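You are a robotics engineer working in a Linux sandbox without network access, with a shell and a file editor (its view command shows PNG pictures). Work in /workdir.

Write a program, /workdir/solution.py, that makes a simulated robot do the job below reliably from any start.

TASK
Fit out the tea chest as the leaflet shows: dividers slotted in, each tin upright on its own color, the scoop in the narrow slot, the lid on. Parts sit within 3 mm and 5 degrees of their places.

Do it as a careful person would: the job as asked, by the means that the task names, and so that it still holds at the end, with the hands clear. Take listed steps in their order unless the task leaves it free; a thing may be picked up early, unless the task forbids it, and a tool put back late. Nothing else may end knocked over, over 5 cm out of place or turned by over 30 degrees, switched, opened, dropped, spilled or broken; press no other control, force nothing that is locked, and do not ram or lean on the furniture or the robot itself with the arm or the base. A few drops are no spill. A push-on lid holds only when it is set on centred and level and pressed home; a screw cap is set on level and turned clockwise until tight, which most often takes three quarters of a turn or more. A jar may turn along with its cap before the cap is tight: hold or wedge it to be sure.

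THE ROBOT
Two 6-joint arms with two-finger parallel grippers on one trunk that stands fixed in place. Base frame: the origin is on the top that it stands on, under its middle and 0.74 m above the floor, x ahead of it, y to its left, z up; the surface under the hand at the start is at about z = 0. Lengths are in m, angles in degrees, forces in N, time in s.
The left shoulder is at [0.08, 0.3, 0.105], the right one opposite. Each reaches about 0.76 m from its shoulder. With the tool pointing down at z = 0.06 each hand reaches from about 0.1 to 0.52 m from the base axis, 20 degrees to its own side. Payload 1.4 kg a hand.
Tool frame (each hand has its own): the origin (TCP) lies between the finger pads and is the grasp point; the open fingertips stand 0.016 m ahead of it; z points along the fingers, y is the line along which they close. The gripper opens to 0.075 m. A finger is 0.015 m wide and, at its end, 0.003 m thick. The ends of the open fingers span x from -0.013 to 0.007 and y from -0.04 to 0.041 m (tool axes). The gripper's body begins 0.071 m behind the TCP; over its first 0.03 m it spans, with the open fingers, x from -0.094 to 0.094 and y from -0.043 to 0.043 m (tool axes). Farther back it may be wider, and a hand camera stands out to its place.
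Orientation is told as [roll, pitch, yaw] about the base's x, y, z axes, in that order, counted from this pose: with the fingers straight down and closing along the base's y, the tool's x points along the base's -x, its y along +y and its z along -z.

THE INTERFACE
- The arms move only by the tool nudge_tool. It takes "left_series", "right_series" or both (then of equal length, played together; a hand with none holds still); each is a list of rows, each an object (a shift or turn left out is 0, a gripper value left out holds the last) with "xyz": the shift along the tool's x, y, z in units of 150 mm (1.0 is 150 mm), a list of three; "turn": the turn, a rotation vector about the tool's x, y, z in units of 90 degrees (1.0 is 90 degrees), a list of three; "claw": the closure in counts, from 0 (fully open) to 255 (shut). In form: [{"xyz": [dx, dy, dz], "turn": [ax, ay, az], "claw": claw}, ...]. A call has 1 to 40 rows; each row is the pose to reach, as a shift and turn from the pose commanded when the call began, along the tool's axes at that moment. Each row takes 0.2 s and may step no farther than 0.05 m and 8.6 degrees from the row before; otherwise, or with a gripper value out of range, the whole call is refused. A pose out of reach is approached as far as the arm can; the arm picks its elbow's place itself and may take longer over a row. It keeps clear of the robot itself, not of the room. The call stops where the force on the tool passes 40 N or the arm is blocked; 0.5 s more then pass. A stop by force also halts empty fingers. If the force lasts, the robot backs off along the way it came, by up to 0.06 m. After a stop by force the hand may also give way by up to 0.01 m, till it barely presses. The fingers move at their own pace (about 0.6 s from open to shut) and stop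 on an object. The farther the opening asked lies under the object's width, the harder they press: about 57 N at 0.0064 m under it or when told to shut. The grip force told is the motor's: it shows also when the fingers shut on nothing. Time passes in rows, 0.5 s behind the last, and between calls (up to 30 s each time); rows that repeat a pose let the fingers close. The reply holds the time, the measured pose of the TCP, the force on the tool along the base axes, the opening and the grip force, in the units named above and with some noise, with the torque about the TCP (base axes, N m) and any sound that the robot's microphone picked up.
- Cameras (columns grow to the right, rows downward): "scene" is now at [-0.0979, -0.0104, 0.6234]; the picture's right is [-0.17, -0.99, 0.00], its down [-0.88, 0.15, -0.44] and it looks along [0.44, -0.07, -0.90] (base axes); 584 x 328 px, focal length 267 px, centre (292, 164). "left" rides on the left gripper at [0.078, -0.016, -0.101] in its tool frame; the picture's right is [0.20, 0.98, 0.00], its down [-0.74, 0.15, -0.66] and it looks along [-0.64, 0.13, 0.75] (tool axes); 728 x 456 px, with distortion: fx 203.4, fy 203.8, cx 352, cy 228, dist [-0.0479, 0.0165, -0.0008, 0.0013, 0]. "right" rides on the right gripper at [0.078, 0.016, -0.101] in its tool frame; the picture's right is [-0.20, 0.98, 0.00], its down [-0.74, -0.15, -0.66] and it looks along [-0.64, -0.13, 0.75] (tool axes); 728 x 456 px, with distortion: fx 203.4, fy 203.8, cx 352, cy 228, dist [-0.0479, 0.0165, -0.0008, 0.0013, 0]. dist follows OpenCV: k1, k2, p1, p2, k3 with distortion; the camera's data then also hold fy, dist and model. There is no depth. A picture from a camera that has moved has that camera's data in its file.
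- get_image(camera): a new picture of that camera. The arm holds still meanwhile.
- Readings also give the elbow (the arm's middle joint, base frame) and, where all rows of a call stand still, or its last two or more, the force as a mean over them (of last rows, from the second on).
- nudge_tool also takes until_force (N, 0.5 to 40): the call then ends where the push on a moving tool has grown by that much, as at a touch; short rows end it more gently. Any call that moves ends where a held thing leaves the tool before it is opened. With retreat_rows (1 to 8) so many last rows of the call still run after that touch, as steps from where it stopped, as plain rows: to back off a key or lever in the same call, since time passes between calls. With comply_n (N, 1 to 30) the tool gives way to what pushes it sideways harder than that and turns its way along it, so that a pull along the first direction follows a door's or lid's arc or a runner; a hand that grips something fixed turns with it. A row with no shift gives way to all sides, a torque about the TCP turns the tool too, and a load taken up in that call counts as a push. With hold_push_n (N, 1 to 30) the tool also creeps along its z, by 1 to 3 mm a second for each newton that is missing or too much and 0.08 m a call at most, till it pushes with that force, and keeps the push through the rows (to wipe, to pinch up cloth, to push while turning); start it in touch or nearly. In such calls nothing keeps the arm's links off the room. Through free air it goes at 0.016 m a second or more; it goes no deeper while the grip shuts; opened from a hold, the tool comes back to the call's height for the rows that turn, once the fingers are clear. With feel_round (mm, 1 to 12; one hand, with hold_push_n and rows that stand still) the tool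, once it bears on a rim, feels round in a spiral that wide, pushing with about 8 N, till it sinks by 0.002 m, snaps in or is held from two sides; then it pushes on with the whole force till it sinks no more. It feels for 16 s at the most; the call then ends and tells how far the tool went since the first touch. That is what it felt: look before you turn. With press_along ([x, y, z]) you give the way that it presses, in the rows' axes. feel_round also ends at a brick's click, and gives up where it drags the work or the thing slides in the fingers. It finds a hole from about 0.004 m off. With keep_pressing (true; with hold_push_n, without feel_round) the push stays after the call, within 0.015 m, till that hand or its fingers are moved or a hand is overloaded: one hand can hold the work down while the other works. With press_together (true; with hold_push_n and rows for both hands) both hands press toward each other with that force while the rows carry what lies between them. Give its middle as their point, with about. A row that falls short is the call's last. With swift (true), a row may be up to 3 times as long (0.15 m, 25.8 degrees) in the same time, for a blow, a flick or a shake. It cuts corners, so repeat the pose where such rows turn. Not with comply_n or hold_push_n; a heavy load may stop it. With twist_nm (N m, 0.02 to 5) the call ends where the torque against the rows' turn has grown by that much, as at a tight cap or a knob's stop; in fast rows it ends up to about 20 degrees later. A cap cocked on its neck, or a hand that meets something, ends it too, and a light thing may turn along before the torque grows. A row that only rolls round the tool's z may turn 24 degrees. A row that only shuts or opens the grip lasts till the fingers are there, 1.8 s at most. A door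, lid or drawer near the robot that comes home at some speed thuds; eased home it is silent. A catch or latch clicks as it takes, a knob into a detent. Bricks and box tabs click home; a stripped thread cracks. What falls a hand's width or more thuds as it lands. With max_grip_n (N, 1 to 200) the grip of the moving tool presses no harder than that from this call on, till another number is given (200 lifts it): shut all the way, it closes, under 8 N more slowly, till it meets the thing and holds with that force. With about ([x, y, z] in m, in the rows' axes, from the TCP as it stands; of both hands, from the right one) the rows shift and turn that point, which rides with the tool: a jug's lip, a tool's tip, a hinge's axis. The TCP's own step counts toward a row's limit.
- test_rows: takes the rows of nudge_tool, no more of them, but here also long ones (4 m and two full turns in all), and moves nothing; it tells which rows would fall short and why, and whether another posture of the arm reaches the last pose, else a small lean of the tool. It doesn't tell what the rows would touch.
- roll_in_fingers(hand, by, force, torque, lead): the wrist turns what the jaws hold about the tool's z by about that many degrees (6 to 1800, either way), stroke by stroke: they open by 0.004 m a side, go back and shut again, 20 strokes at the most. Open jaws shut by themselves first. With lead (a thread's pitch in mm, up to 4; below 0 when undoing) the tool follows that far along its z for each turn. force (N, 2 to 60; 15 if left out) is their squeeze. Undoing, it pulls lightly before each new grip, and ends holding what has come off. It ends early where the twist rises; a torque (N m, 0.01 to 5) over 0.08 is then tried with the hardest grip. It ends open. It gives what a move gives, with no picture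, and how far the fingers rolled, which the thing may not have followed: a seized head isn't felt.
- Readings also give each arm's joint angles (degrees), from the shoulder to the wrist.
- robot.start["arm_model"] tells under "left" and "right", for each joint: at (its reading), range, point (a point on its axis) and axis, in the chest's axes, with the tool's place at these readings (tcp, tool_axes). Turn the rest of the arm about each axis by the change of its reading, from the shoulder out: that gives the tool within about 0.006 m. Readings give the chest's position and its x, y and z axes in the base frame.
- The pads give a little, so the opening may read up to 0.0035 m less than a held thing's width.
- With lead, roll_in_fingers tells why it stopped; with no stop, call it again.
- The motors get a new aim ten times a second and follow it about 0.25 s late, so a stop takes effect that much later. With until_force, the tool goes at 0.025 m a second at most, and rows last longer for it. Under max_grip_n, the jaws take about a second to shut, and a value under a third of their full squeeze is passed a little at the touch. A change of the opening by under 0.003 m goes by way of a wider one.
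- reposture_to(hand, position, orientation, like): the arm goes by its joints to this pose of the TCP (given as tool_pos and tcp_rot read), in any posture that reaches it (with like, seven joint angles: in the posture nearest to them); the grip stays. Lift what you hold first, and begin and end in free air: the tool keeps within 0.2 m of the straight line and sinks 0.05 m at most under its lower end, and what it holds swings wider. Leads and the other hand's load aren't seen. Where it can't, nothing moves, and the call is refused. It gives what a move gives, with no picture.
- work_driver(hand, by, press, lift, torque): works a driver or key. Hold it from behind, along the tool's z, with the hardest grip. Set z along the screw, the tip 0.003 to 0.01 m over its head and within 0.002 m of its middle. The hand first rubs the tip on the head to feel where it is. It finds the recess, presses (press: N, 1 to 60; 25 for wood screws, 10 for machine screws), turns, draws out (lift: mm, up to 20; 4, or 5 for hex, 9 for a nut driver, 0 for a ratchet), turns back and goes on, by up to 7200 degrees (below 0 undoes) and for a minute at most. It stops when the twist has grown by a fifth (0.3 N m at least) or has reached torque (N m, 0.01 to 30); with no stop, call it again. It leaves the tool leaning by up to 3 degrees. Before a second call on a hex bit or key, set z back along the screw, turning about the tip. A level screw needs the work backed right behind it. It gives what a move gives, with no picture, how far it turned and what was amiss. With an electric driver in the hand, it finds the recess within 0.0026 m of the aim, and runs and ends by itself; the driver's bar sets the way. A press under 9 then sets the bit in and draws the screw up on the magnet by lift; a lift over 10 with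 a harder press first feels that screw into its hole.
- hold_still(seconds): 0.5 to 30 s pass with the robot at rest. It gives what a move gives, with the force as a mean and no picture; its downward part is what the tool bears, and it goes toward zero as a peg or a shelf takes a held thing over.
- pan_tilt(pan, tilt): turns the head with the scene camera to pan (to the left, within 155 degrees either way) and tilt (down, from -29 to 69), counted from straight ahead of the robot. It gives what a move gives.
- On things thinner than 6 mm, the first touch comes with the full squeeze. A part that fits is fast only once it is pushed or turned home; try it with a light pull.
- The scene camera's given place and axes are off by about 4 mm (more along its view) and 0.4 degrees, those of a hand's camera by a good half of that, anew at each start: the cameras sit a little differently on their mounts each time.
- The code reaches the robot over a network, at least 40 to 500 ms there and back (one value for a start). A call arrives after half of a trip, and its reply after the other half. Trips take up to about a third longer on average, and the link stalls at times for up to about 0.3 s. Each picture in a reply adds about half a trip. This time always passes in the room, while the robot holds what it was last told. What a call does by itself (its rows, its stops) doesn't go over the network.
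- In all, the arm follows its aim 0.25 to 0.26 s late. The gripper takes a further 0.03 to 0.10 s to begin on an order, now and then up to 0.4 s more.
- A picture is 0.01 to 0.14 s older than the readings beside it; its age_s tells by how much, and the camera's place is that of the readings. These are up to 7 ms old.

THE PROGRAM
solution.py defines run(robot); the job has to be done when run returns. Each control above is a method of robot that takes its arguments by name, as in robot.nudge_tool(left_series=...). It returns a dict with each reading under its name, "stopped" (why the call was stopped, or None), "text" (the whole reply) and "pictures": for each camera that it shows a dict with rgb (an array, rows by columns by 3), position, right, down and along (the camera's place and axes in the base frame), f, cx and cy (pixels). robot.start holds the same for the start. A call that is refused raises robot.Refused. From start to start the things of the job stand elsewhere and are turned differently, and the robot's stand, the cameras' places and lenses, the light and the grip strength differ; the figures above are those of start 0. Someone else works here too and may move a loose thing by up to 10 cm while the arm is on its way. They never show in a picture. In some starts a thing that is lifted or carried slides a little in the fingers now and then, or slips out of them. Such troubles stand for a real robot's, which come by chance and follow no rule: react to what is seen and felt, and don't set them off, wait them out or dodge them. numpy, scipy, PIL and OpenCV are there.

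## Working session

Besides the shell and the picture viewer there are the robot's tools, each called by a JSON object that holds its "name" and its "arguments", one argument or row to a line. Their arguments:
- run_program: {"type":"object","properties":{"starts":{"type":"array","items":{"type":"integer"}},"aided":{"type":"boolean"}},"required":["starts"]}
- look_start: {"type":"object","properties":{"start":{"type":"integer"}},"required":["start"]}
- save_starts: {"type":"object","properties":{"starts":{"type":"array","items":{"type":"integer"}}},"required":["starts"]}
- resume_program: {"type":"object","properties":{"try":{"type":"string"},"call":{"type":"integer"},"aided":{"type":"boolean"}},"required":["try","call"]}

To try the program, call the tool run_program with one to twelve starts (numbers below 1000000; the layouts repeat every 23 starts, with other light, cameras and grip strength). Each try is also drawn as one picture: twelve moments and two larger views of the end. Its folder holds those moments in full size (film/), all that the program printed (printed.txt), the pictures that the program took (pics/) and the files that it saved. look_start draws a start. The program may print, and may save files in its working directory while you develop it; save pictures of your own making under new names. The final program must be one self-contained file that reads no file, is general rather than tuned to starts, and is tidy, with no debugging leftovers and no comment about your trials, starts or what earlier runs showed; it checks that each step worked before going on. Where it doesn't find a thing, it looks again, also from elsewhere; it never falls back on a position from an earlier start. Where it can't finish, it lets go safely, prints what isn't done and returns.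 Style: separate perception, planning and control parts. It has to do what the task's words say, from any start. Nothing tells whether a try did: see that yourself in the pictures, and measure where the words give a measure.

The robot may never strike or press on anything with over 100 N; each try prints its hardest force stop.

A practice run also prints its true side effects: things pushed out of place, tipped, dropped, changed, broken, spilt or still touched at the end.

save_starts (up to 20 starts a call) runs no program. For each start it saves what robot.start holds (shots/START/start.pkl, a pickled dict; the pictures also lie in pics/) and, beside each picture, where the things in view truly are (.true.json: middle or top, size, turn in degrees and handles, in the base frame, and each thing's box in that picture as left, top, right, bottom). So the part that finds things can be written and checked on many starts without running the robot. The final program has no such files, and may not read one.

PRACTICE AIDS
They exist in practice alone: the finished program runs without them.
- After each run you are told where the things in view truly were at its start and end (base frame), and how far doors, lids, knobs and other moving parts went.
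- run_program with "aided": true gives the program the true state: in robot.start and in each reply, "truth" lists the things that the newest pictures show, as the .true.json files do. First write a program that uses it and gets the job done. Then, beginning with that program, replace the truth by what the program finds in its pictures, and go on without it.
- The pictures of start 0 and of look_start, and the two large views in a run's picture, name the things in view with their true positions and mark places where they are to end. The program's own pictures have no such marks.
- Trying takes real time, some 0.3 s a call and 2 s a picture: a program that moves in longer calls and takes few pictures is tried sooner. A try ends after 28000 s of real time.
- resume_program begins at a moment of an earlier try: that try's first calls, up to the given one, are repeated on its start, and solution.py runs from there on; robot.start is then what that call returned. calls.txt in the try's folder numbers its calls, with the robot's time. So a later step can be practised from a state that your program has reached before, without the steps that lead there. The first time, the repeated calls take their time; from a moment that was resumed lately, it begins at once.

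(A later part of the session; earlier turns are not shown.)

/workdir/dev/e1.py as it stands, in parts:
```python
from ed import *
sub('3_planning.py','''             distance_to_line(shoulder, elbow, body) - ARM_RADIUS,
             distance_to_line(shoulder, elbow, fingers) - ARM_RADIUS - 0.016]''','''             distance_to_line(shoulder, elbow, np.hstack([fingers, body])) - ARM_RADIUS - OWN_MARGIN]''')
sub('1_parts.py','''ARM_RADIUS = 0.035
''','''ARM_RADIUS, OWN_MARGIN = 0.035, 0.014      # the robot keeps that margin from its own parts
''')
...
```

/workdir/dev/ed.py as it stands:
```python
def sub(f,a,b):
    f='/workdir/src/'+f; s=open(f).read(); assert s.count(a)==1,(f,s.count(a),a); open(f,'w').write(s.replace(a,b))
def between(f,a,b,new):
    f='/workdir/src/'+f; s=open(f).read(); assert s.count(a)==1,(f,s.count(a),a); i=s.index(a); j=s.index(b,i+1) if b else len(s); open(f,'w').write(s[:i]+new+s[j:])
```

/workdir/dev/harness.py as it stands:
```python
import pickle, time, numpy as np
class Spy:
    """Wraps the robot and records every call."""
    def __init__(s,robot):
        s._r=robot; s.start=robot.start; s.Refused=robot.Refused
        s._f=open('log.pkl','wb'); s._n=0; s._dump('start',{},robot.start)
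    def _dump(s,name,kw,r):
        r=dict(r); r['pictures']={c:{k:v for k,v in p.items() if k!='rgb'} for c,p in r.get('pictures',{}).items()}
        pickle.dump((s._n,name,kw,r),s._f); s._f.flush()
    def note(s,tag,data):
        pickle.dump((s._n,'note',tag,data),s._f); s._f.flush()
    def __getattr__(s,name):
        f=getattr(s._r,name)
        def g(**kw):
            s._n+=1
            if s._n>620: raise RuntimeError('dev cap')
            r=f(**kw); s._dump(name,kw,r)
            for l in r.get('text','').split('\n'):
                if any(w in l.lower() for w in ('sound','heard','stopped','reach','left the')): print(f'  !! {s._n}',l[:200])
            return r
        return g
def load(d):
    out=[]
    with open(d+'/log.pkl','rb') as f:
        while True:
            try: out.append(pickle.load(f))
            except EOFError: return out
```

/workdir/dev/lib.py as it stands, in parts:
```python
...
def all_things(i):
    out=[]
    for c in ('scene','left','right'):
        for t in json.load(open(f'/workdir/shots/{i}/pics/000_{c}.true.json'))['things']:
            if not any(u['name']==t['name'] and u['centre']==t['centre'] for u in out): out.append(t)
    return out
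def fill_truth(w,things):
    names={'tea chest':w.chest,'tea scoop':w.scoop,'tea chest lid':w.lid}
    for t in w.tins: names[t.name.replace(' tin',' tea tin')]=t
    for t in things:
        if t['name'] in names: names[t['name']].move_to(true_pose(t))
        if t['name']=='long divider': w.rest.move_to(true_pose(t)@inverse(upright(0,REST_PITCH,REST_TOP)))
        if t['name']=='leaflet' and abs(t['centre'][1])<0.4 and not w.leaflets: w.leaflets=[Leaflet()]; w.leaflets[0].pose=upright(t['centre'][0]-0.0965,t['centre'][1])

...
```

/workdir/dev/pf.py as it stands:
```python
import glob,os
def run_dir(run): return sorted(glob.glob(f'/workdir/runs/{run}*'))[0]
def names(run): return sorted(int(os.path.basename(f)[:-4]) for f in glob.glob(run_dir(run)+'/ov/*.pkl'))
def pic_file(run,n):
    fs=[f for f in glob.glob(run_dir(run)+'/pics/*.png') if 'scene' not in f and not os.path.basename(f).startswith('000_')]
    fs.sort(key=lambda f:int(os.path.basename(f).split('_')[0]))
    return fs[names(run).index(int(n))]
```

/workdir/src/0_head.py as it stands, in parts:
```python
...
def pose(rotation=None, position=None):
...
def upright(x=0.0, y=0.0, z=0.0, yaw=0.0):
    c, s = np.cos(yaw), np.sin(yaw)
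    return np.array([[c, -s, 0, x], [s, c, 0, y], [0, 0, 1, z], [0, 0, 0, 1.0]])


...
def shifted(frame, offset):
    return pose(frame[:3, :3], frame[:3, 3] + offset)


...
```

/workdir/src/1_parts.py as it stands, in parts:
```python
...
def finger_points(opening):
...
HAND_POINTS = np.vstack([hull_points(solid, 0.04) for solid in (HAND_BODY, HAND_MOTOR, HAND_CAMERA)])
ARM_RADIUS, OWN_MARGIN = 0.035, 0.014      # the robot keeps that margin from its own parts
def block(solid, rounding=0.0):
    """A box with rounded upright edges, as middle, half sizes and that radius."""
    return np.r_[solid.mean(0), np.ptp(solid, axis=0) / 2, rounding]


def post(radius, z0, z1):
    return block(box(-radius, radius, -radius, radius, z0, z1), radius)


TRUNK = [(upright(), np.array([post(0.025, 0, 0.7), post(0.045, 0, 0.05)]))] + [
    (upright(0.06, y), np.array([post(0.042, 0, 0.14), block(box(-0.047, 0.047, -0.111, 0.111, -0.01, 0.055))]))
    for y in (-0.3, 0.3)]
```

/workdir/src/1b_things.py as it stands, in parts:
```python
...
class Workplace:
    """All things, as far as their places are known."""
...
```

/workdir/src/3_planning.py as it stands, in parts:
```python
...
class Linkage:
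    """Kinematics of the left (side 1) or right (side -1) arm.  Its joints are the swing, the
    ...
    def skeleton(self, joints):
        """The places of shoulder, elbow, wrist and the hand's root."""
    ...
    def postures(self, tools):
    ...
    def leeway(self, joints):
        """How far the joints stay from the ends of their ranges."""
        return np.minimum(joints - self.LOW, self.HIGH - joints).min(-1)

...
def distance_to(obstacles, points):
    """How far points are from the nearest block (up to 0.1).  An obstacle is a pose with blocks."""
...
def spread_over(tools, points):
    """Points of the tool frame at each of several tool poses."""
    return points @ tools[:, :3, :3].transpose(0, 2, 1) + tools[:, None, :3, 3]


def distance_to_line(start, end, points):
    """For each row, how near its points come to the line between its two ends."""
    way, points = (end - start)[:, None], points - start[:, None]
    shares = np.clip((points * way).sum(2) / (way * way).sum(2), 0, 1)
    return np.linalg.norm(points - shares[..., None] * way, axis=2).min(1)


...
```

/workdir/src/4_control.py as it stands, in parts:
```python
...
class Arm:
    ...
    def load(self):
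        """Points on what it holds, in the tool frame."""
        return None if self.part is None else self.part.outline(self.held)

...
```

```bash
cd /workdir; cat src/2b_eyes.py; cat dev/t44.py; cat dev/sm.sh
```

```text
TABLE_AREA = ((0.0, 0.72), (-0.78, 0.75))

# Ways in which a part may have moved in the fingers: along the tool's x and z, and in pitch.
SWINGS = [(0, 0, pitch) for pitch in (0, 3, -3, 7, -7, 12, -12, 18, -18, 25, -25, 33, -33, 42, -42)]
SLIDES = [(0, 0, 0), (0, 0.005, 0), (0, 0, 7), (0, 0, -7), (0.005, 0, 0), (-0.005, 0, 0), (0, -0.004, 0),
          (0, 0.005, 7), (0, 0.005, -7), (0, 0.01, 0), (0, 0, 14), (0, 0, -14)]
# How far a thing may be from its supposed pose if it stands on the table.
STANDING = [0.004, 0.004, 0.0001, 0.05 * DEG, 0.05 * DEG, 2 * DEG]
UPRIGHT = [0.006, 0.006, 0.0015, 0.4 * DEG, 0.4 * DEG, 2 * DEG]
FREELY = [0.006, 0.006, 0.006, 2 * DEG, 2 * DEG, 2 * DEG]
ROUGHLY = [0.004, 0.004, 0.0005, 0.2 * DEG, 0.2 * DEG, 4 * DEG]
# Shifts that help a fit off edges which only look like the right ones.
STEPS = [(0, 0), (0.007, 0), (-0.007, 0), (0.014, 0), (-0.014, 0), (0, 0.007), (0, -0.007)]


def around(frame, reach):
    return [(middle - reach, middle + reach) for middle in frame[:2, 3]]


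def merit(fit):
    return fit.points * fit.support ** 2


def stood_up(frame, height):
    """The upright pose on the table that keeps a thing's point at that height in place."""
    return upright(*carry(frame, height * Z)[:2], 0, yaw_of(frame))


class Calibration:
    """A Kalman filter for the offsets of an arm's joint readings, and for the chest's x, y and yaw
    as that arm finds them.  It learns from things that stand level on the table, and from seeing
    the same chest out of different postures.  The readings give the tool's true place in the home
    posture, so the arm's foot is shifted to make up for the offsets there."""

    HOME = np.radians([0, 24.8, 73, 81.7, 0, 0])
    DRIFT = np.diag(np.r_[np.radians([0.01, 0.04, 0.04, 0.1, 0.1, 0.04]), 0.0002, 0.0002, 0.05 * DEG] ** 2)

    def __init__(self, side):
        self.nominal, self.linkage, self.state = Linkage(side), Linkage(side), np.zeros(9)
        self.doubt = np.diag(np.r_[np.radians([0.7, 1, 1, 2, 2, 3.5]), 1, 1, 1] ** 2)

    @property
    def offsets(self):
        return self.state[:6]

    def shift(self, offsets):
        return (self.nominal.tool(self.HOME) - self.nominal.tool(self.HOME + offsets))[:3, 3]

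    def expect_chest(self, frame, reach):
        self.state[6:] = *frame[:2, 3], yaw_of(frame)
        self.doubt[6:], self.doubt[:, 6:] = 0, 0
        self.doubt[6:, 6:] = np.diag(np.square([reach, reach, reach / 0.4]))

    def learn(self, reading, in_tool, errors):
        """Takes in a thing's pose in the tool frame.  The errors are those of its height and lean,
        and for the chest also those of its place and yaw."""
        def misfit(state):
            seen = shifted(self.nominal.tool(reading + state[:6]), self.shift(state[:6])) @ in_tool
            yaw = yaw_of(upright(yaw=-state[8]) @ seen)
            return np.r_[seen[2, 3], seen[:2, 2], carry(seen, RIM * Z)[:2] - state[6:8], yaw][:len(noise)]

        noise = np.diag(np.repeat(errors, [1, 2, 2, 1][:len(errors)]) ** 2)
        self.doubt += self.DRIFT
        for _ in range(2):
            now = misfit(self.state)
            slopes = np.array([misfit(self.state + 1e-4 * unit) - now for unit in np.eye(9)]).T / 1e-4
            spread = slopes @ self.doubt @ slopes.T + noise
            if now[3:] @ np.linalg.solve(spread[3:, 3:], now[3:]) < 18:
                gain = self.doubt @ slopes.T @ np.linalg.inv(spread)
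                self.state = self.state - gain @ now
                self.doubt -= gain @ slopes @ self.doubt
                self.linkage.base = self.nominal.base + self.shift(self.offsets)
                break
            self.expect_chest(self.linkage.tool(reading + self.offsets) @ in_tool, 0.1)


class Eyes:
    """Takes pictures, finds the things in them and keeps the workplace up to date."""

    def __init__(self, robot, arms, workplace):
        self.robot, self.arms, self.workplace = robot, arms, workplace
        self.mounts = {side: self.find_mount(arm) for side, arm in arms.items()}
        self.overview = None

    def picture(self, camera):
        return View(self.robot.get_image(camera=camera)["pictures"][camera])

    def find_mount(self, arm):
        """Measures where the camera sits on the hand, by the open fingers in its picture."""
        view = View(self.robot.start["pictures"][arm.name])
        view.relative = np.log(view.relative)      # the fingers are dark
        fit = fit_shape(view, finger_shape(arm.side), arm.tool, [0.002] * 3 + [0.25 * DEG] * 3,
                        (8, 5, 3, 2, 1.5), view.pose)
        return inverse(fit.pose if fit.support > 0.5 else arm.tool) @ view.pose

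    def block_robot(self, view, skip=None):
        bodies = [np.vstack([circle(0.042, z, 12) for z in (0, 0.03)]),
                  np.vstack([circle(0.018, z, 12) for z in (0, 0.42)])]
        for arm in self.arms.values():
            if arm is not skip:
                bodies += arm.linkage.bodies(arm.joints, arm.width)
            if arm.part is not None:
                bodies += arm.part.bodies(arm.tool @ arm.held)
        view.blocked = view.covered(bodies, 1)

    def scene_view(self, pan):
        self.robot.pan_tilt(pan=pan, tilt=57)
        view = self.picture("scene")
        self.block_robot(view)
        return view

    def hand_view(self, arm):
        view = self.picture(arm.name)
        view.pose = arm.tool @ self.mounts[arm.side]
        view.block_hand(arm.tool, arm.width)
        if arm.part is not None:
            arm.part.pose = arm.tool @ arm.held
        return view

    def is_held(self, thing):
        return any(thing is arm.part for arm in self.arms.values())

    # ---- finding things roughly

    def sightings(self, view, thing, area=TABLE_AREA, step=0.003, count=1, blocked=None):
        """The best scores of a thing's pattern, with their poses, where no other thing stands."""
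        taken = [(other.pose, other.blocks) for other in self.workplace.others(thing)
                 if other not in thing.contents and not self.is_held(other)]
        return scan(view, thing.pattern, area, step, thing.yaws, count, blocked, taken)

    def best_sighting(self, view, thing):
        """Searches the whole table.  The edges of the thing's shape add to the score of its pattern.
        Places near its last one count for more, and those that were tried in vain for less."""
        def weighed(score, frame):
            if score > 0.4:
                score += 0.6 * fit_shape(view, thing.shape, frame, ROUGHLY, (3, 2, 1.5)).support
            if thing.measured is not None and gap_between(frame, thing.measured)[0] < 0.13:
                score += 0.15
            tries = sum(gap_between(frame, place)[0] < 0.03 for place in thing.refuted)
            return score - 0.2 * min(tries, 2), frame

        sightings = self.sightings(view, thing, count=4 + 4 * len(thing.refuted))
        return max((weighed(*sighting) for sighting in sightings), key=lambda sighting: sighting[0])

    def find_leaflets(self, view):
        avoid = []
        for _ in range(3):
            leaflet = Leaflet()
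            score, leaflet.pose = scan(view, leaflet.pattern, ((0.3, 0.65), (-1.0, 1.1)), 0.005, leaflet.yaws,
                                       1, taken=avoid)[0]
            if score > 0.35:
                self.workplace.leaflets.append(leaflet)
                avoid.append((leaflet.pose, np.array([block(box(-0.4, 0.4, -0.42, 0.42, 0, 0.1))])))

    def keep_overview(self, view):
        """Keeps a scene picture, with the known things marked, to tell where the table is bare."""
        view.blocked = view.covered([thing.outline(thing.pose) for thing in self.workplace.others()], 4)
        self.overview = view

    def is_bare(self, points):
        view = self.overview
        spots = np.rint(view.pixels(points[view.shows(points)])).astype(int)
        return (view.likeness("table")[spots[:, 1], spots[:, 0]] < 0.4).sum() < 0.2 * len(points)

    def check_neighbours(self, view, thing):
        """Looks whether the loose things near a thing still stand where they did."""
        for other in self.workplace.others(thing):
            near = np.linalg.norm(other.pose[:2, 3] - thing.pose[:2, 3]) < 0.25
            if near and not self.is_held(other) and self.workplace.holder(other) is other \
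                    and not isinstance(other, Leaflet):
                score, frame = self.sightings(view, other, around(other.pose, 0.12))[0]
                if score > other.likely and gap_between(frame, other.pose)[0] > 0.007:
                    other.move_to(other.alike(frame))

    # ---- measuring them

    def hiding(self, view, thing):
        """The pixels in which a thing may be hidden by others, apart from what stands in it."""
        eye, holder, bodies = view.pose[:3, 3], self.workplace.holder(thing), []
        for other in self.workplace.others(thing):
            nearer = np.linalg.norm(other.pose[:2, 3] - eye[:2]) < np.linalg.norm(thing.pose[:2, 3] - eye[:2])
            if other is holder or other in holder.contents:
                if isinstance(other, Tin) and thing is not holder and (nearer or not isinstance(thing, Tin)):
                    bodies.append(carry(other.pose, Tin.upper_part))
            elif self.is_held(other) or nearer:
                bodies += other.bodies(other.pose)
        return view.covered(bodies, 3)

    def in_sight(self, arm, tool, thing):
        """How much of a thing's landmarks the camera would see past the hand and its load."""
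        view = View(self.robot.start["pictures"][arm.name])
        view.pose = tool @ self.mounts[arm.side]
        view.block_hand(tool, arm.width)
        view.blocked = view.covered(arm.part.bodies(tool @ arm.held), 3)
        return view.shows(carry(thing.pose, thing.landmarks.edges[:, :3])).mean()

    def by_landmarks(self, view, thing, guess):
        return fit_shape(view, thing.landmarks, guess, FREELY, (16, 10, 6, 4, 2.5, 1.5),
                         blocked=self.hiding(view, thing))

    def measure(self, view, thing, reach):
        """The best fit of a thing's shape, within a reach of the place where it is thought to be."""
        blocked, shape = self.hiding(view, thing), thing.shape
        tins = [carry(seat, Tin.upper_part) for part, seat in thing.contents.items() if isinstance(part, Tin)]

        def best_fit(guesses):
            return max((fit_shape(view, shape, guess, UPRIGHT if isinstance(thing, Divider) else FREELY,
                                  blocked=blocked | view.covered([carry(guess, tin) for tin in tins], 3))
                        for guess in guesses), key=merit)

        if not reach:
            return best_fit([thing.pose])
        sightings = self.sightings(view, thing, around(thing.pose, reach), 0.002, 5, blocked)
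        guesses = [thing.pose] + [frame for score, frame in sightings if score > 0.5 * thing.likely]
        if thing.landmarks:
            guesses += [self.by_landmarks(view, thing, guess).pose for guess in guesses]
        fit = best_fit(guesses)
        fit = best_fit([fit.pose @ other @ upright(*step) for step in STEPS for other in (upright(), *thing.lookalikes)])
        return fit._replace(pose=thing.alike(fit.pose))

    def locate(self, arm, view, thing, reaches=(0, 0.04, 0.13)):
        """Measures a thing that stands on the table, and with it the arm's errors.  Gives the
        thing's pose as seen, which is exact with respect to the hand."""
        fit = Fit(thing.pose, 0, 0)
        for reach in reaches:
            fit = max(fit, self.measure(view, thing, reach), key=merit)
            distance, angle = gap_between(fit.pose, thing.pose)
            if fit.support > (0.6 if distance < 0.003 else 0.7):
                break
        enough = 0.38 if distance < 0.005 and angle < 10 * DEG else thing.enough
        if fit.support < enough or fit.points < 20 or lean_of(fit.pose) > 9 * DEG:
            raise Lost(thing)
        in_tool = inverse(arm.tool) @ fit.pose
        arm.calibration.learn(arm.reading, in_tool, thing.errors)
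        view.pose = arm.tool @ self.mounts[arm.side]
        if arm.part is not None:
            arm.part.pose = arm.tool @ arm.held
        seen = arm.tool @ in_tool
        thing.move_to(stood_up(seen, thing.top))
        thing.measured, thing.refuted = thing.pose, []
        if thing.slim:
            thing.pose = seen = fit_shape(view, thing.shape, thing.pose, STANDING,
                                          blocked=self.hiding(view, thing)).pose
            e = inverse(seen) @ arm.tool @ in_tool  #DBG
            print("      free vs standing", (e[:3, 3] * 1000).round(1), np.degrees(turn_of(e)).round(1))  #DBG
        return seen

    def locate_within(self, view, part, holder, seen):
        """Measures a part that stands in the chest or the rest, which was seen at a pose."""
        guess = seen @ inverse(holder.pose) @ part.pose
        fit = fit_shape(view, part.shape, guess, part.leeway, (4, 2.5, 1.5, 1.5), blocked=self.hiding(view, part),
                        walls=(seen, holder.shape.solids))
        view.items.append((part.shape, inverse(view.pose) @ fit.pose))  #DBG
        e = inverse(seen @ holder.contents[part]) @ fit.pose  #DBG
        print(f"    [{view.name}] {part.name} within sup {fit.support:.2f} n {fit.points}", (e[:3, 3] * 1000).round(2), np.degrees(turn_of(e)).round(1))  #DBG
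        return fit

    def locate_part(self, arm, view, part):
        """Measures a part wherever it stands.  Gives its pose and that of its holder, as seen."""
        holder = self.workplace.holder(part)
        if holder is part:
            return (self.locate(arm, view, part),) * 2
        if isinstance(part, Lid):
            frame = holder.pose if arm.survey is None else arm.surveyed_chest
            fit = max((self.measure(view, part, reach) for reach in (0, 0.01)), key=merit)
        else:
            frame = self.locate(arm, view, holder)
            fit = self.locate_within(view, part, holder, frame)
        if fit.support < 0.35:
            raise Lost(part)
        part.offset, part.refuted = inverse(frame @ holder.contents[part]) @ fit.pose, []
        holder.move_to(holder.pose)
        return fit.pose, frame

    def locate_held(self, arm, view):
        """Looks whether the part has swung between the pads or slid along them, and if so
        measures it anew.  It takes clearer signs to believe in a slide."""
        part, chest = arm.part, self.workplace.chest
        before, pads = arm.tool @ arm.held, arm.tool @ pose(position=0.006 * Z)
        walls = None if chest.pose is None else (chest.pose, chest.walls)

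        def best_fit(give, starts):
            return max((fit_shape(view, part.shape, before, give, (4, 2.5, 1.5, 1.5), pads,
                                  np.array([x, 0, z, 0, pitch * DEG, 0]), walls=walls)
                        for x, z, pitch in starts), key=merit)

        fit = fit_shape(view, part.shape, before, 0.05 * part.give, (1.5,), pads, walls=walls)
        tries = 1 if fit.support > 0.7 else 12 if fit.support > 0.35 else None
        options = [(best_fit(part.give * [0.08, 1, 0.08, 1, 1, 1], SWINGS[:tries]), 1),
                   (best_fit(part.give, SLIDES[:tries]), 1.6)]
        print(f"    [{view.name}] held {fit.support:.2f} n {fit.points}", *[f"| {o.support:.2f} n {o.points} {((inverse(pads) @ o.pose @ inverse(before) @ pads)[:3, 3] * 1000).round(1)} {np.degrees(turn_of(inverse(pads) @ o.pose @ inverse(before) @ pads)).round(1)}" for o, _ in options])  #DBG
        for option, doubt in options:
            if option.points > fit.points + 9 * doubt and option.support > fit.support + 0.1 * doubt \
                    and view.apart(part.shape, fit.pose, option.pose) > part.jitter * doubt:
                fit, arm.held = option, inverse(arm.tool) @ option.pose
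                print("     MOVED", doubt)  #DBG
        free = options[-1][0]
        if free.support > max(0.45, fit.support - 0.05):
            arm.held = blend(arm.held, inverse(arm.tool) @ free.pose, part.trust)
        part.pose = arm.tool @ arm.held
        return fit.support > 0.25
"""plan all layouts from truth"""
from lib import *
import lib,io,contextlib
from multiprocessing import Pool
def one(i):
    w=Workplace(); fill_truth(w,all_things(i)); P=Planner(w,{s:Linkage(s) for s in (1,-1)},lambda p:True); out=[]
    for part in w.parts:
        if part.pose is None or w.chest.pose is None: out.append('  ?  '); w.rest.contents.pop(part,None); continue
        s=io.StringIO()
        try:
            with contextlib.redirect_stdout(s): leg=P.next_leg(part)
            t=s.getvalue().split(); out.append(('L' if leg.side>0 else 'R')+('*' if leg.end is not None else ' ')+f'{float(t[-1]):4.1f}')
        except Setback: out.append('FAIL  ')
        w.rest.contents.pop(part,None); w.chest.contents[part]=part.seat; w.chest.move_to(w.chest.pose)
    return f'{i:2d} '+' | '.join(out)
if __name__=='__main__':
    with Pool(8) as p: print('\n'.join(p.map(one,range(23))))
#!/bin/bash
# summary of runs: sm.sh 037
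for d in /workdir/runs/$1*; do echo "--- $(basename $d)"; awk '/^==/{p=$2" "$3} /SETBACK|Stopped|Trace|Error|!!|While|MOVED|blind|touch|path merit/{print "   ",p,":",substr($0,1,110)} /PLACED/{s=$0; gsub(/[\[\]]/," ",s); split(s,a," "); o=o sprintf(" %.1f",sqrt(a[2]^2+a[3]^2))} /relay/{r++} /real time/{t=$3} END{print "   placed:",o,"| relays",r,"| real",t}' $d/trace.txt | uniq -c | head -${2:-14}; done
```

```bash
cd /workdir/dev; cp -r ../src /tmp/src_bak9; paste -d'\n' /tmp/plan_old.txt /tmp/plan_new.txt; cat t41.py; python3 - <<'E'
from lib import *
for t in all_things(8):
    print(t['name'],t['centre'],t.get('yaw'))
E
```

```text
 0 R  0.1 | R  1.4 | R  1.9 | L  1.1 | R  1.3 | R  1.2 | R  1.0 | R  1.1 | L* 3.7 | R  3.6 | R  0.1
 0 R  0.1 | R  1.5 | R  4.2 | L  1.1 | R  1.3 | R  1.4 | R  1.0 | R  1.1 | L* 3.7 | R  3.6 | R  0.1
 1 L  0.0 | L  1.4 | L  1.4 | L  1.0 | L  1.2 | L  1.3 | L  1.2 | L  1.1 | L* 8.7 | L  2.7 | R* 7.0
 1 L  0.0 | L  1.4 | L  1.4 | L  1.0 | L  1.2 | L  2.5 | L  1.2 | L  1.1 | L* 8.7 | L  2.7 | R* 7.0
 2 R  0.1 | R  1.6 | R  1.6 | L* 4.7 | R  1.1 | R  1.0 | R  0.9 | R  1.3 | R  2.3 | R* 6.8 | R  0.5
 2 R  0.1 | R  1.6 | R  1.6 | L* 4.7 | R  1.1 | R  1.0 | R  0.9 | R  1.3 | R  2.3 | R* 6.8 | R  0.5
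 3 R  0.3 | R  1.5 | R  1.5 | R  1.0 | R  1.3 | R  1.0 | R  0.8 | R  2.8 | L* 3.6 | R  2.9 | R  0.5
 3 R  0.3 | R  1.5 | R  1.6 | R  1.0 | R  1.3 | R  1.1 | R  0.8 | R  2.8 | L* 3.6 | R  2.9 | R  0.5
 4 L  0.5 | L  3.6 | L  6.3 | L  1.1 | L* 5.9 | L  1.0 | L  2.3 | L  1.2 | L  1.2 | L  2.5 | R  6.6
 4 L  0.5 | L  3.6 | L  6.3 | L  1.1 | L* 5.9 | L  1.0 | L  2.3 | L  1.3 | L  1.2 | L  2.5 | R  6.6
 5 R  0.2 | R  1.5 | R  1.6 | R  1.3 | L  1.2 | L  1.2 | L  1.1 | L  1.1 | L  2.3 | L* 5.4 | R  0.3
 5 R  0.2 | R  1.5 | R  3.8 | R  1.3 | L  1.2 | L  1.2 | L  1.1 | L  1.1 | L  2.3 | L* 6.0 | R  0.3
 6 R  0.1 | R  1.4 | R  1.4 | R  0.9 | L* 4.0 | R  1.2 | R  1.1 | R  1.5 | L  2.3 | L* 6.8 | R  0.7
 6 R  0.1 | R  1.4 | R  1.4 | R  0.9 | L* 4.0 | R  1.2 | R  1.1 | R  1.5 | L  2.3 | L* 6.8 | R  0.7
 7 L  0.2 | L  1.6 | L  1.6 | L  1.2 | L  1.0 | L  1.1 | L  1.0 | L  1.9 | L  1.2 | L  2.5 | R  3.5
 7 L  0.2 | L  1.6 | L  1.6 | L  1.2 | L  1.0 | L  1.1 | L  1.0 | L  1.9 | L  1.2 | L  2.5 | R  3.5
 8 R  0.1 | R  1.5 | R  1.5 | R  1.2 | L  1.0 | L  1.2 | L  1.0 | L  1.2 | L  1.2 | L* 8.6 | R  0.1
 8 R  0.1 | R  1.5 | R  2.6 | R  1.2 | L  1.0 | L  1.2 | L  1.0 | L  1.2 | L  1.3 | FAIL   | R  0.1
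 9 L  0.3 | L  1.7 | L  1.5 | L  1.2 | L  1.0 | L  1.1 | L* 8.2 | L  1.1 | L  0.9 | L  2.6 | R  6.6
 9 L  0.3 | L  1.7 | L  1.5 | L  1.2 | L  1.0 | L  1.3 | L* 8.2 | L  1.1 | L  0.9 | L  2.6 | R  6.6
10 R  0.5 | R  2.1 | R  2.1 | L  1.3 | L  2.0 | L  1.1 | L  1.0 | L  1.1 | L  1.0 | L  2.7 | R  1.3
10 R  0.5 | R  2.1 | R  2.1 | L  1.3 | L  2.0 | L  1.1 | L  1.0 | L  1.1 | L  1.0 | L  2.7 | R  1.3
11 R  0.2 | R  1.7 | R  2.2 | L  0.8 | L  1.3 | L  1.8 | L  1.2 | L  1.4 | L  2.7 | L  5.2 | R  0.5
11 R  0.2 | R  1.7 | R  2.2 | L  0.8 | L  2.7 | L  1.8 | L  1.2 | L  1.4 | L  2.7 | L  5.2 | R  0.5
12 L  0.3 | L  2.3 | L  1.8 | L  0.9 | L* 5.1 | L  1.0 | L  1.1 | L  1.1 | L  1.6 | L* 6.2 | L  3.4
12 L  0.3 | L  2.3 | L  1.8 | L  0.9 | L* 5.1 | L  1.0 | L  1.1 | L  1.1 | L  1.6 | L* 6.2 | L  3.4
13 R  0.2 | R  1.4 | R  1.4 | R  0.9 | L* 3.7 | R  1.2 | L* 8.4 | R  4.3 | R  1.1 | R  2.6 | R  0.1
13 R  0.2 | R  1.4 | R  1.4 | R  0.9 | L* 3.7 | R  1.2 | L* 8.4 | R  4.3 | R  1.1 | R  7.4 | R  0.1
14 R  0.1 | R  1.5 | R  1.5 | R  0.9 | R  2.0 | R  1.5 | R  1.0 | R  1.1 | R  1.3 | R  2.7 | R  0.6
14 R  0.1 | R  1.5 | R  1.5 | R  0.9 | R  2.0 | R  3.5 | R  1.0 | R  1.1 | R  1.3 | R  2.7 | R  0.6
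15 R  0.1 | R  1.5 | R  1.5 | R  0.9 | L* 3.9 | L* 5.8 | R  0.9 | R  1.1 | R  1.8 | L* 5.3 | R  0.5
15 R  0.3 | R  1.5 | R  1.5 | R  0.9 | L* 3.9 | L* 5.8 | R  0.9 | R  1.1 | R  3.1 | L* 6.9 | R  0.5
16 L  4.5 | R  6.5 | L  7.3 | L  1.0 | L  2.3 | L  4.0 | L  1.1 | L  1.1 | L  1.1 | L  2.6 | R  4.1
16 L  4.5 | R  6.5 | L  7.3 | L  1.0 | L  2.3 | R*10.9 | L  1.1 | L  1.1 | L  1.1 | L  2.6 | R  4.1
17 R  0.2 | R  1.5 | R  1.5 | L  1.0 | L  1.2 | L  1.2 | L  1.2 | L  1.6 | R  1.0 | L* 5.6 | R  0.1
17 R  0.2 | R  1.5 | R  2.9 | L  1.0 | L  1.2 | L  1.2 | L  1.2 | L  1.6 | R  1.0 | L* 5.6 | R  0.1
18 R  0.3 | L  3.2 | L  3.1 | R  1.2 | L  2.4 | L  1.8 | L  1.8 | L  1.6 | L  1.4 | L  6.5 | R  0.6
18 R  0.3 | L  3.2 | L  4.4 | R  1.2 | L  2.4 | L  1.8 | L  1.8 | L  1.6 | L  1.4 | L  6.5 | R  0.6
19 R  0.1 | R  1.5 | R  1.5 | L* 3.6 | R  1.0 | R  2.1 | L  5.1 | R  0.9 | L* 6.3 | R  2.6 | R  0.1
19 R  0.8 | R  1.5 | R  1.5 | L* 3.6 | R  1.0 | R  2.1 | L  5.1 | R  0.9 | L* 6.3 | R  2.6 | R  0.1
20 R  0.2 | R  1.5 | R  1.6 | R  0.8 | L* 6.6 | R  2.0 | R  0.8 | R  1.6 | R  4.2 | R  3.4 | R  3.9
20 R  1.0 | R  1.6 | R  1.6 | R  0.8 | L* 6.7 | R  4.0 | R  0.8 | R  1.9 | R  9.2 | R  5.2 | R  3.9
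21 R  0.3 | R  2.6 | R  1.7 | L  0.9 | L  0.9 | L  0.8 | L  1.7 | L  1.2 | L  1.4 | L  2.6 | R  0.5
21 R  0.3 | R  2.6 | R  1.7 | L  0.9 | L  0.9 | L  0.8 | L  1.7 | L  1.2 | L  1.4 | L  3.3 | R  0.5
22 R  0.0 | R  1.5 | R  1.6 | R  1.2 | R* 5.1 | R  4.2 | R  1.0 | R  1.1 | R  1.1 | R  2.6 | R  0.2
22 R  0.0 | R  1.5 | R  1.6 | R  1.2 | R* 5.1 | L* 9.6 | R  1.0 | R  1.1 | R  1.1 | R  2.6 | R  0.2
from lib import *
import re,collections
D=pickle.load(open('selfc.pkl','rb')); L=Linkage(1)
why=collections.Counter(); bad=[]; good=[]
for kind,js,t in D:
    m=re.search(r'\(row (\d+): ([^;)]*)',t)
    if not m: why[kind,'ok']+=1; good+= [(kind,j) for j in js[5:]]; continue
    r=int(m.group(1)); why[kind,m.group(2),r>6]+=1
    if r>6:
        good+=[(kind,j) for j in js[5:r-1]]
        if 'body' in m.group(2): bad.append((kind,js[r-1]))
for k in sorted(why,key=str): print(k,why[k])
pickle.dump((good,bad),open('selfc2.pkl','wb'))
for kind in (0,5,6):
    B=np.array([j for k,j in bad if (k==kind or kind==0 and k<5)]); 
    if not len(B): continue
    f,b=clearances(L,B,0.075,[])
    print(kind,len(B),'min room at first bad',np.percentile(np.minimum(f,b),[0,10,50,90,100]))
    G=np.array([j for k,j in good if (k==kind or kind==0 and k<5)]); f,b=clearances(L,G,0.075,[]); print('   good',np.percentile(np.minimum(f,b),[0,1,10]))
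B=np.array([j for k,j in bad]); K=np.array([k for k,j in bad]); f,b=clearances(L,B,0.075,[]); T=L.tools(B)
np.set_printoptions(precision=0,suppress=True,linewidth=200,threshold=100000)
for i in np.flatnonzero((f>0.0005)&(b>0.003))[:45]: print(K[i],np.degrees(B[i]),T[i,:3,3]*1000,round(f[i]*1000),round(b[i]*1000))
print(((f>0.0005)&(b>0.003)).sum(),len(B))
tea chest [0.261, -0.021, 0.023] 83.0
long divider [0.247, -0.229, 0.027] -94.0
short divider [0.211, -0.227, 0.027] -94.0
short divider [0.175, -0.224, 0.027] -94.0
red tea tin [0.424, 0.084, 0.03] -6.0
green tea tin [0.392, 0.223, 0.03] 75.0
blue tea tin [0.445, -0.11, 0.03] -131.0
yellow tea tin [0.207, 0.186, 0.03] 43.0
purple tea tin [0.477, 0.357, 0.03] 39.0
black tea tin [0.359, 0.387, 0.03] -110.0
tea scoop [0.208, 0.311, 0.009] 33.0
tea chest lid [0.435, -0.335, 0.032] 65.0
divider rest [0.211, -0.227, 0.01] -94.0
large tier [0.42, 0.52, 0.017] -90.0
small tier [0.255, 0.51, 0.017] -90.0
candelabra arm [0.349, -0.616, 0.051] 0.0
```

```bash
cd /workdir/dev; diff /tmp/src_bak8/1_parts.py ../src/1_parts.py; diff /tmp/src_bak8/3_planning.py ../src/3_planning.py; grep -n "plan scoop\|== scoop" -A6 ../runs/03[67]_start77/trace.txt | head -40; cat > t46.py <<'E'
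from lib import *
w=Workplace(); fill_truth(w,all_things(8)); L=Linkage(1)
part=w.scoop
for t in w.tins+w.dividers: t.pose=None
tools=part.pose@part.grips
for tool in tools:
    js=L.postures(np.array([tool,shifted(tool,part.rise*Z)]))
    T=L.tools(js); sh,el,wr,ro=L.skeleton(js); hand=np.hstack([spread_over(T,finger_points(part.opening)),spread_over(T,HAND_POINTS)])
    print(np.degrees(js[0]).round(),np.degrees(L.leeway(js)).round(),distance_to(TRUNK,hand).min(1).round(3),distance_to_line(sh,el,hand).round(3))
E
python3 t46.py
```

```text
314c314
< ARM_RADIUS = 0.035
---
> ARM_RADIUS, OWN_MARGIN = 0.035, 0.014      # the robot keeps that margin from its own parts
327c327
<     (upright(0.06, y), np.array([post(0.042, 0, 0.14), block(box(-0.036, 0.036, -0.1, 0.1, -0.01, 0.004))]))
---
>     (upright(0.06, y), np.array([post(0.042, 0, 0.14), block(box(-0.047, 0.047, -0.111, 0.111, -0.01, 0.055))]))
116,120c116,120
< def arm_balls(linkage, joints):
<     """Points along the upper arm, and along the forearm and wrist."""
<     shoulder, elbow, wrist, root = (place[:, None] for place in linkage.skeleton(joints))
<     shares = np.linspace(0, 1, 9)[:, None]
<     return shoulder + shares * (elbow - shoulder), np.hstack([elbow + shares * (wrist - elbow), root])
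---
> def distance_to_line(start, end, points):
>     """For each row, how near its points come to the line between its two ends."""
>     way, points = (end - start)[:, None], points - start[:, None]
>     shares = np.clip((points * way).sum(2) / (way * way).sum(2), 0, 1)
>     return np.linalg.norm(points - shares[..., None] * way, axis=2).min(1)
126,135c126,135
<     tools = linkage.tools(joints)
<     obstacles = obstacles + TRUNK
<     fingers = finger_points(opening)
<     fingers = spread_over(tools, fingers if load is None else np.vstack([fingers, load]))
<     body = spread_over(tools, HAND_POINTS)
<     upper, fore = arm_balls(linkage, joints)
<     to_upper = np.linalg.norm(body[:, :, None] - upper[:, None], axis=-1).min((1, 2)) - ARM_RADIUS
<     return distance_to(obstacles, fingers).min(1), np.min(
<         [distance_to(obstacles, body).min(1), body[..., 2].min(1) - 0.02, to_upper,
<          distance_to(obstacles, fore).min(1) - ARM_RADIUS], 0)
---
>     tools, obstacles = linkage.tools(joints), obstacles + TRUNK
>     shoulder, elbow, wrist, root = linkage.skeleton(joints)
>     fingers, body = spread_over(tools, finger_points(opening)), spread_over(tools, HAND_POINTS)
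>     forearm = np.stack([*np.linspace(elbow, wrist, 9), root], 1)
>     rooms = [distance_to(obstacles, body).min(1), body[..., 2].min(1) - 0.02,
>              distance_to(obstacles, forearm).min(1) - ARM_RADIUS,
>              distance_to_line(shoulder, elbow, np.hstack([fingers, body])) - ARM_RADIUS - OWN_MARGIN]
>     if load is not None:
>         fingers = np.hstack([fingers, spread_over(tools, load)])
>     return distance_to(obstacles, fingers).min(1), np.min(rooms, 0)
246a247,257
>     def detours(self, linkage, start, goal):
>         """Chains of postures from start to goal, each with its cost: ever higher and more arched,
>         with the swing keeping pace with the other joints, leading them or trailing them."""
>         for height, arch in ((0, 0), (0.025, 0), (0.05, 0), (0.05, 8), (0.08, 0), (0.08, 10),
>                              (0.12, 10), (0.12, 22), (0.16, 30)):
>             a, b = (linkage.raised(end, height) if height else end for end in (start, goal))
>             for swings in ((0.25, 0.75), (0.9, 1.0), (0.0, 0.1))[:3 if height > 0.03 else 1]:
>                 between = a + np.column_stack([swings, np.outer([0.25, 0.75], np.ones(5))]) * (b - a)
>                 between[:, 1] -= arch * DEG
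>                 yield 0.01 * height + 0.0001 * arch, [start, a, *between, b, goal]
> 
253,259c264,267
<         best = -np.inf, None
<         for height, arch in ((0, 0), (0.025, 0), (0.05, 0), (0.05, 8), (0.08, 0), (0.08, 10),
<                              (0.12, 10), (0.12, 22), (0.16, 30)):
<             a, b = (linkage.raised(end, height) if height else end for end in (start, goal))
<             lift = np.array([0, -arch * DEG, 0, 0, 0, 0])
<             joints = paced(linkage, [start, a, 0.75 * a + 0.25 * b + lift, 0.25 * a + 0.75 * b + lift, b, goal],
<                            0.012)
---
>         options = []
>         tried = []  #DBG
>         for cost, chain in self.detours(linkage, start, goal):
>             joints = paced(linkage, chain, 0.012)
268,270c276,280
<             merit = min((room - wanted_room).min(), 0.2 * (heights - wanted_height).min())
<             best = max(best, (merit - (linkage.leeway(joints).min() < 0), joints), key=lambda option: option[0])
<             if best[0] >= 0:
---
>             lack = max(0, (wanted_room - room).max(), 0.2 * (wanted_height - heights).max())
>             lack += linkage.leeway(joints).min() < 0 or joints[:, 1].min() < min(-35 * DEG, start[1], goal[1])
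>             options.append((lack + cost, joints))
>             tried.append(round(lack * 1000))  #DBG
>             if not lack:
272,273c282,283
<         print("  path merit", round(best[0], 4), height, arch) if best[0] < 0 else None  #DBG
<         return best[1]
---
>         print("  path merit", tried, np.degrees(start).round(), np.degrees(goal).round()) if lack else None  #DBG
>         return min(options, key=lambda option: option[0])[1]
324:== scoop
325:  plan scoop 1 relay 6.49
326-    [250] scoop r0 sup 0.98 n 146 d [-10.    3.4   1.6] [-0.2  0.5 -3. ]
327-      free vs standing [-0.2 -0.2  1.4] [-0.2  0.4  0. ]
328-    [252] scoop r0 sup 0.10 n 14 d [ 2.2 -0.2 -0.4] [-0.4  0.9  0.8]
329-    [252] scoop r0.04 sup 0.81 n 74 d [ 51.8 -11.5   2.8] [1.  2.1 0.2]
330-      free vs standing [-1.6  0.2  2.7] [ 1.   2.1 -0. ]
331-    [254] scoop r0 sup 0.90 n 136 d [-0.8  0.5  0.4] [ 0.7  0.7 -0.1]
--
336:  plan scoop 1 relay 5.9
337-    [260] held 1.00 n 49 | 1.00 n 49 [-0.  -0.   0.1] [ 0.   0.3 -0. ] | 1.00 n 49 [-0.2 -0.   0.9] [ 0.  1. -0.]
338-  !! 262 stopped in row 7 (left hand): the force on the tool changed by as much as was asked; the commanded pose now lies on the row's line, as far along as the tool got
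339-   touch: stopped in row 7 (left hand): the force on the tool changed by as much as was asked; the commanded pose now lies on the row's line, as far along as the tool got
340:  plan scoop 1  3.21
341-    [267] scoop r0 sup 0.98 n 160 d [-2.7 -5.5  2. ] [-2.4 -0.7  0.3]
342-      free vs standing [ 0.5 -0.3  1.7] [-2.4 -0.6 -0.2]
343-    [269] scoop r0 sup 0.98 n 158 d [ 0.7 -0.2  1.7] [-3.7 -0.3 -0.4]
344-      free vs standing [ 0.3 -0.8  1.6] [-3.7 -0.3 -0. ]
345-    [272] scoop r0 sup 0.94 n 90 d [ 0.3 -0.2  1.9] [ 0.2  0.2 -0.1]
346-      free vs standing [0.2 0.1 1.7] [0.2 0.2 0.2]
--
348:  plan scoop 1  3.36
349-  seat [-53.  39.  72.  64.   4.  43.]
350-    [275] held 0.86 n 82 | 0.86 n 82 [ 0.   0.  -0.3] [-0.   0.3  0. ] | 0.93 n 87 [-0.1  0.  -1.2] [-0.  -0.6  0. ]
351-    [275] chest r0 sup 0.81 n 217 d [ 1.7 -1.1  1.2] [-0.4  0.2  0.3]
352-    [277] held 0.82 n 79 | 0.89 n 85 [-0.1  0.  -0.3] [-0.   0.2  0. ] | 0.90 n 86 [-0.1  0.  -1.4] [-0.  -0.9  0. ]
353-    [277] chest r0 sup 0.73 n 183 d [-0.4 -0.5  1.7] [-0.3  0.2  0. ]
354-    [279] held 0.82 n 80 | 0.85 n 83 [-0.1  0.  -0.3] [-0.   0.1  0. ] | 0.86 n 84 [-0.1  0.  -1.3] [-0.  -0.8 -0. ]
--
390:  plan scoop -1  5.39
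391-    [303] chest r0 sup 0.47 n 245 d [-1.   0.9  1.9] [ 0.3  0.2 -0.2]
392-    [303] chest r0.04 sup 0.80 n 375 d [3.2 0.9 2.1] [ 0.3  0.1 -0.2]
393-    [303] scoop within sup 0.71 n 76 [ 2.45 -2.07 -0.08] [-0.   0.1 -0.3]
394-  PLACED [ 2.45 -2.07 -0.08] [-0.03  0.06 -0.31]
395-    [305] chest r0 sup 0.88 n 238 d [0.7 0.3 1.8] [ 0.2  0.  -0.1]
396-    [305] scoop within sup 0.71 n 50 [ 2.4  -1.47 -0.07] [-0.1  0.   0.2]
--
404:  plan scoop -1  3.25
405-  seat [ 51.  33.  84.  64.   0. -34.]
406-    [315] held 0.19 n 10 | 0.71 n 38 [ 0.  -0.  -0.1] [ 0.   3.8 -0. ] | 0.72 n 39 [ 1.7 -0.  -2.5] [ 0.   1.1 -0. ]
[-22. -46. 159.  61. -10. 126.] [-8. -8.] [-0.014 -0.001] [0.009 0.034]
[-13. -42. 155.  62.  -4. 134.] [-16. -16.] [-0.007  0.01 ] [0.02  0.044]
[ -7. -36. 152.  64.  -0. 140.] [-22. -22.] [0.002 0.021] [0.029 0.052]
[ -1. -30. 149.  66.   3. 146.] [-28. -28.] [0.009 0.031] [0.031 0.06 ]
[  3. -23. 145.  68.   6. 150.] [-32. -32.] [0.017 0.042] [0.039 0.067]
[  6. -17. 142.  71.   8. 154.] [-36. -36.] [0.026 0.053] [0.049 0.073]
[  9. -10. 138.  74.   9. 158.] [-40. -40.] [0.036 0.064] [0.06  0.078]
[ 11.  -4. 134.  77.  11. 161.] [-43. -43.] [0.047 0.073] [0.07  0.082]
[ 14.  -1. 133.  59.   4. -18.] [29. 11.] [0.021 0.066] [0.045 0.055]
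[ 13.  -8. 137.  56.   2. -20.] [28. 14.] [0.012 0.055] [0.038 0.053]
[ 11. -14. 141.  54.  -0. -22.] [24. 16.] [0.004 0.044] [0.031 0.05 ]
[  8. -21. 144.  51.  -2. -25.] [21. 19.] [-0.003  0.033] [0.028 0.046]
[  5. -27. 148.  49.  -6. -27.] [17. 21.] [-0.006  0.021] [0.031 0.043]
[  2. -34. 151.  47.  -9. -30.] [14. 23.] [-0.006  0.008] [0.033 0.039]
[ -3. -40. 154.  46. -14. -33.] [11. 25.] [-0.007 -0.005] [0.025 0.035]
[ -8. -47. 157.  46. -19. -37.] [ 8. 24.] [-0.006 -0.006] [0.023 0.032]
```

```bash
cd /workdir/dev; cat > t47.py <<'E'
from lib import *
good,bad=pickle.load(open('selfc2.pkl','rb')); L=Linkage(1)
PL=[(upright(0.06,0.3),np.array([block(box(-0.036,0.036,-0.1,0.1,-0.01,0.045))]))]
PO=[(upright(0.06,0.3),np.array([post(0.042,0,0.14)]))]
def m(js):
    T=L.tools(js); sh,el,wr,ro=L.skeleton(js); f=spread_over(T,finger_points(0.075)); b=spread_over(T,HAND_POINTS); hand=np.hstack([f,b])
    return np.column_stack([distance_to(PL,hand).min(1),distance_to(PO,hand).min(1),distance_to_line(sh,el,f),distance_to_line(sh,el,b),distance_to(TRUNK[:1],hand).min(1)])*1000
G=m(np.array([j for k,j in good])); B=m(np.array([j for k,j in bad]))
np.set_printoptions(precision=0,suppress=True,linewidth=200,threshold=100000)
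print(len(G),len(B)); print(np.percentile(G,[0,0.3,1,3,10],axis=0))
for i,lim in enumerate([22,22,50,52,25]):
    others=np.all(np.delete(B>np.array([22,22,50,52,25]),i,1),1)
    print(i,np.sort(B[others,i]))
E
python3 t47.py
```

```text
12075 460
[[ -0. -28.  41.   4. -25.]
 [  6. -18.  45.  10. -21.]
 [ 13.  -9.  47.  17. -16.]
 [ 21.   7.  52.  27.  -5.]
 [ 38.  22.  66.  47.  25.]]
0 [ -1.  -1.  -1.   0.   0.   1.   1.   1.   1.   1.   2.   2.   3.   4.   5.   6.   6.   7.   7.   7.   7.   8.   8.   8.   8.   9.  10.  11.  11.  12.  12.  13.  14.  16.  17. 100. 100. 100. 100.
 100. 100. 100. 100. 100. 100. 100. 100. 100. 100. 100. 100. 100. 100. 100. 100. 100. 100. 100. 100. 100. 100. 100. 100.]
1 [100. 100. 100. 100. 100. 100. 100. 100. 100. 100. 100. 100. 100. 100. 100. 100. 100. 100. 100. 100. 100. 100. 100. 100. 100. 100. 100. 100.]
2 [ 45.  45.  45.  46.  47.  47.  47.  47.  48.  49.  49.  50. 239. 249. 252. 260. 265. 269. 271. 272. 274. 279. 279. 284. 285. 292. 292. 296. 297. 310. 311. 311. 313. 320. 320. 323. 349. 351. 362.
 376.]
3 [ 18.  19.  19.  20.  24.  25.  25.  29.  31.  31.  32.  34. 190. 194. 208. 214. 216. 216. 217. 218. 218. 219. 219. 220. 221. 221. 223. 226. 226. 228. 229. 229. 229. 233. 234. 235. 246. 248. 254.
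 257.]
4 [-24. -24. -23. -23. -23. -22. -22. -22. -22. -20. -19. -19. -19. -19. -18. -18. -18. -18. -18. -18. -18. -17. -16. -16. -16. -16. -16. -14. -14. -14. -14. -14. -13. -13. -13. -13. -12. -12. -11.
 -11. -11. -11. -10. -10. -10.  -9.  -8.  -7.  -7.  -7.  -7.  -5.  -5.  -4.  -1.  -1.  -1.  -0.   0.   1.   1.   1.   1.   2.   2.   2.   2.   2.   4.   4.   4.   4.   5.  11.  15.  43.  45.  50.
  55.  58.  59.  63.  64.  73.  84.  91.  91.  93.  93.  94.  96. 100. 100. 100. 100. 100. 100. 100. 100. 100. 100. 100. 100.]
```

```bash
cd /workdir/dev; python3 - <<'E'
from ed import *
sub('1_parts.py','''ARM_RADIUS, OWN_MARGIN = 0.035, 0.014      # the robot keeps that margin from its own parts
''','''ARM_RADIUS = 0.035
''')
sub('1_parts.py','''block(box(-0.047, 0.047, -0.111, 0.111, -0.01, 0.055))]))
    for y in (-0.3, 0.3)]
''','''block(box(-0.036, 0.036, -0.1, 0.1, -0.01, 0.004))]))
    for y in (-0.3, 0.3)]
# The robot keeps a hand out of these boxes round its arms' feet, and its fingers that far from the upper arm.
KEEP_OUT = [(upright(0.06, y), np.array([block(box(-0.049, 0.049, -0.113, 0.113, -0.01, 0.058))])) for y in (-0.3, 0.3)]
KEEP_OFF = 0.049
''')
sub('3_planning.py','''             distance_to_line(shoulder, elbow, np.hstack([fingers, body])) - ARM_RADIUS - OWN_MARGIN]
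''','''             distance_to_line(shoulder, elbow, body) - ARM_RADIUS,
             3 * (distance_to_line(shoulder, elbow, fingers) - KEEP_OFF),
             3 * distance_to(KEEP_OUT, np.hstack([fingers, body])).min(1)]
''')
E
sed -i 's/Pool(8)/Pool(2)/' t44.py; time python3 t44.py > /tmp/plan_new2.txt; paste -d'\n' /tmp/plan_old.txt /tmp/plan_new2.txt | uniq -u
```

```text
 0 R  0.1 | R  1.4 | R  1.9 | L  1.1 | R  1.3 | R  1.2 | R  1.0 | R  1.1 | L* 3.7 | R  3.6 | R  0.1
 0 R  0.1 | R  1.4 | R  2.1 | L  1.1 | R  1.3 | R  1.2 | R  1.0 | R  1.1 | L* 3.7 | R  3.6 | R  0.1
 5 R  0.2 | R  1.5 | R  1.6 | R  1.3 | L  1.2 | L  1.2 | L  1.1 | L  1.1 | L  2.3 | L* 5.4 | R  0.3
 5 R  0.2 | R  1.5 | R  1.7 | R  1.3 | L  1.2 | L  1.2 | L  1.1 | L  1.1 | L  2.3 | L* 5.4 | R  0.3
 8 R  0.1 | R  1.5 | R  1.5 | R  1.2 | L  1.0 | L  1.2 | L  1.0 | L  1.2 | L  1.2 | L* 8.6 | R  0.1
 8 R  0.1 | R  1.5 | R  1.5 | R  1.2 | L  1.0 | L  1.2 | L  1.0 | L  1.2 | L  1.2 | L* 8.8 | R  0.1
13 R  0.2 | R  1.4 | R  1.4 | R  0.9 | L* 3.7 | R  1.2 | L* 8.4 | R  4.3 | R  1.1 | R  2.6 | R  0.1
13 R  0.2 | R  1.4 | R  1.4 | R  0.9 | L* 3.7 | R  1.2 | L* 8.4 | R  4.3 | R  1.1 | FAIL   | R  0.1
14 R  0.1 | R  1.5 | R  1.5 | R  0.9 | R  2.0 | R  1.5 | R  1.0 | R  1.1 | R  1.3 | R  2.7 | R  0.6
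14 R  0.1 | R  1.5 | R  1.5 | R  0.9 | R  2.0 | R  1.6 | R  1.0 | R  1.1 | R  1.3 | R  2.7 | R  0.6
16 L  4.5 | R  6.5 | L  7.3 | L  1.0 | L  2.3 | L  4.0 | L  1.1 | L  1.1 | L  1.1 | L  2.6 | R  4.1
16 L  4.5 | R  6.5 | L  7.3 | L  1.0 | L  2.3 | L  7.3 | L  1.1 | L  1.1 | L  1.1 | L  2.6 | R  4.1
18 R  0.3 | L  3.2 | L  3.1 | R  1.2 | L  2.4 | L  1.8 | L  1.8 | L  1.6 | L  1.4 | L  6.5 | R  0.6
18 R  0.3 | L  3.2 | R  4.3 | R  1.2 | L  2.4 | L  1.8 | L  1.8 | L  1.6 | L  1.4 | L  6.5 | R  0.6
20 R  0.2 | R  1.5 | R  1.6 | R  0.8 | L* 6.6 | R  2.0 | R  0.8 | R  1.6 | R  4.2 | R  3.4 | R  3.9
20 R  0.2 | R  1.5 | R  1.6 | R  0.8 | L* 6.6 | R  2.0 | R  0.8 | R  2.0 | R  6.9 | R  3.4 | R  3.9
22 R  0.0 | R  1.5 | R  1.6 | R  1.2 | R* 5.1 | R  4.2 | R  1.0 | R  1.1 | R  1.1 | R  2.6 | R  0.2
22 R  0.0 | R  1.5 | R  1.6 | R  1.2 | R* 5.1 | L* 9.6 | R  1.0 | R  1.1 | R  1.1 | R  2.6 | R  0.2
real	4m58.321s
user	9m42.620s
sys	0m5.040s
```

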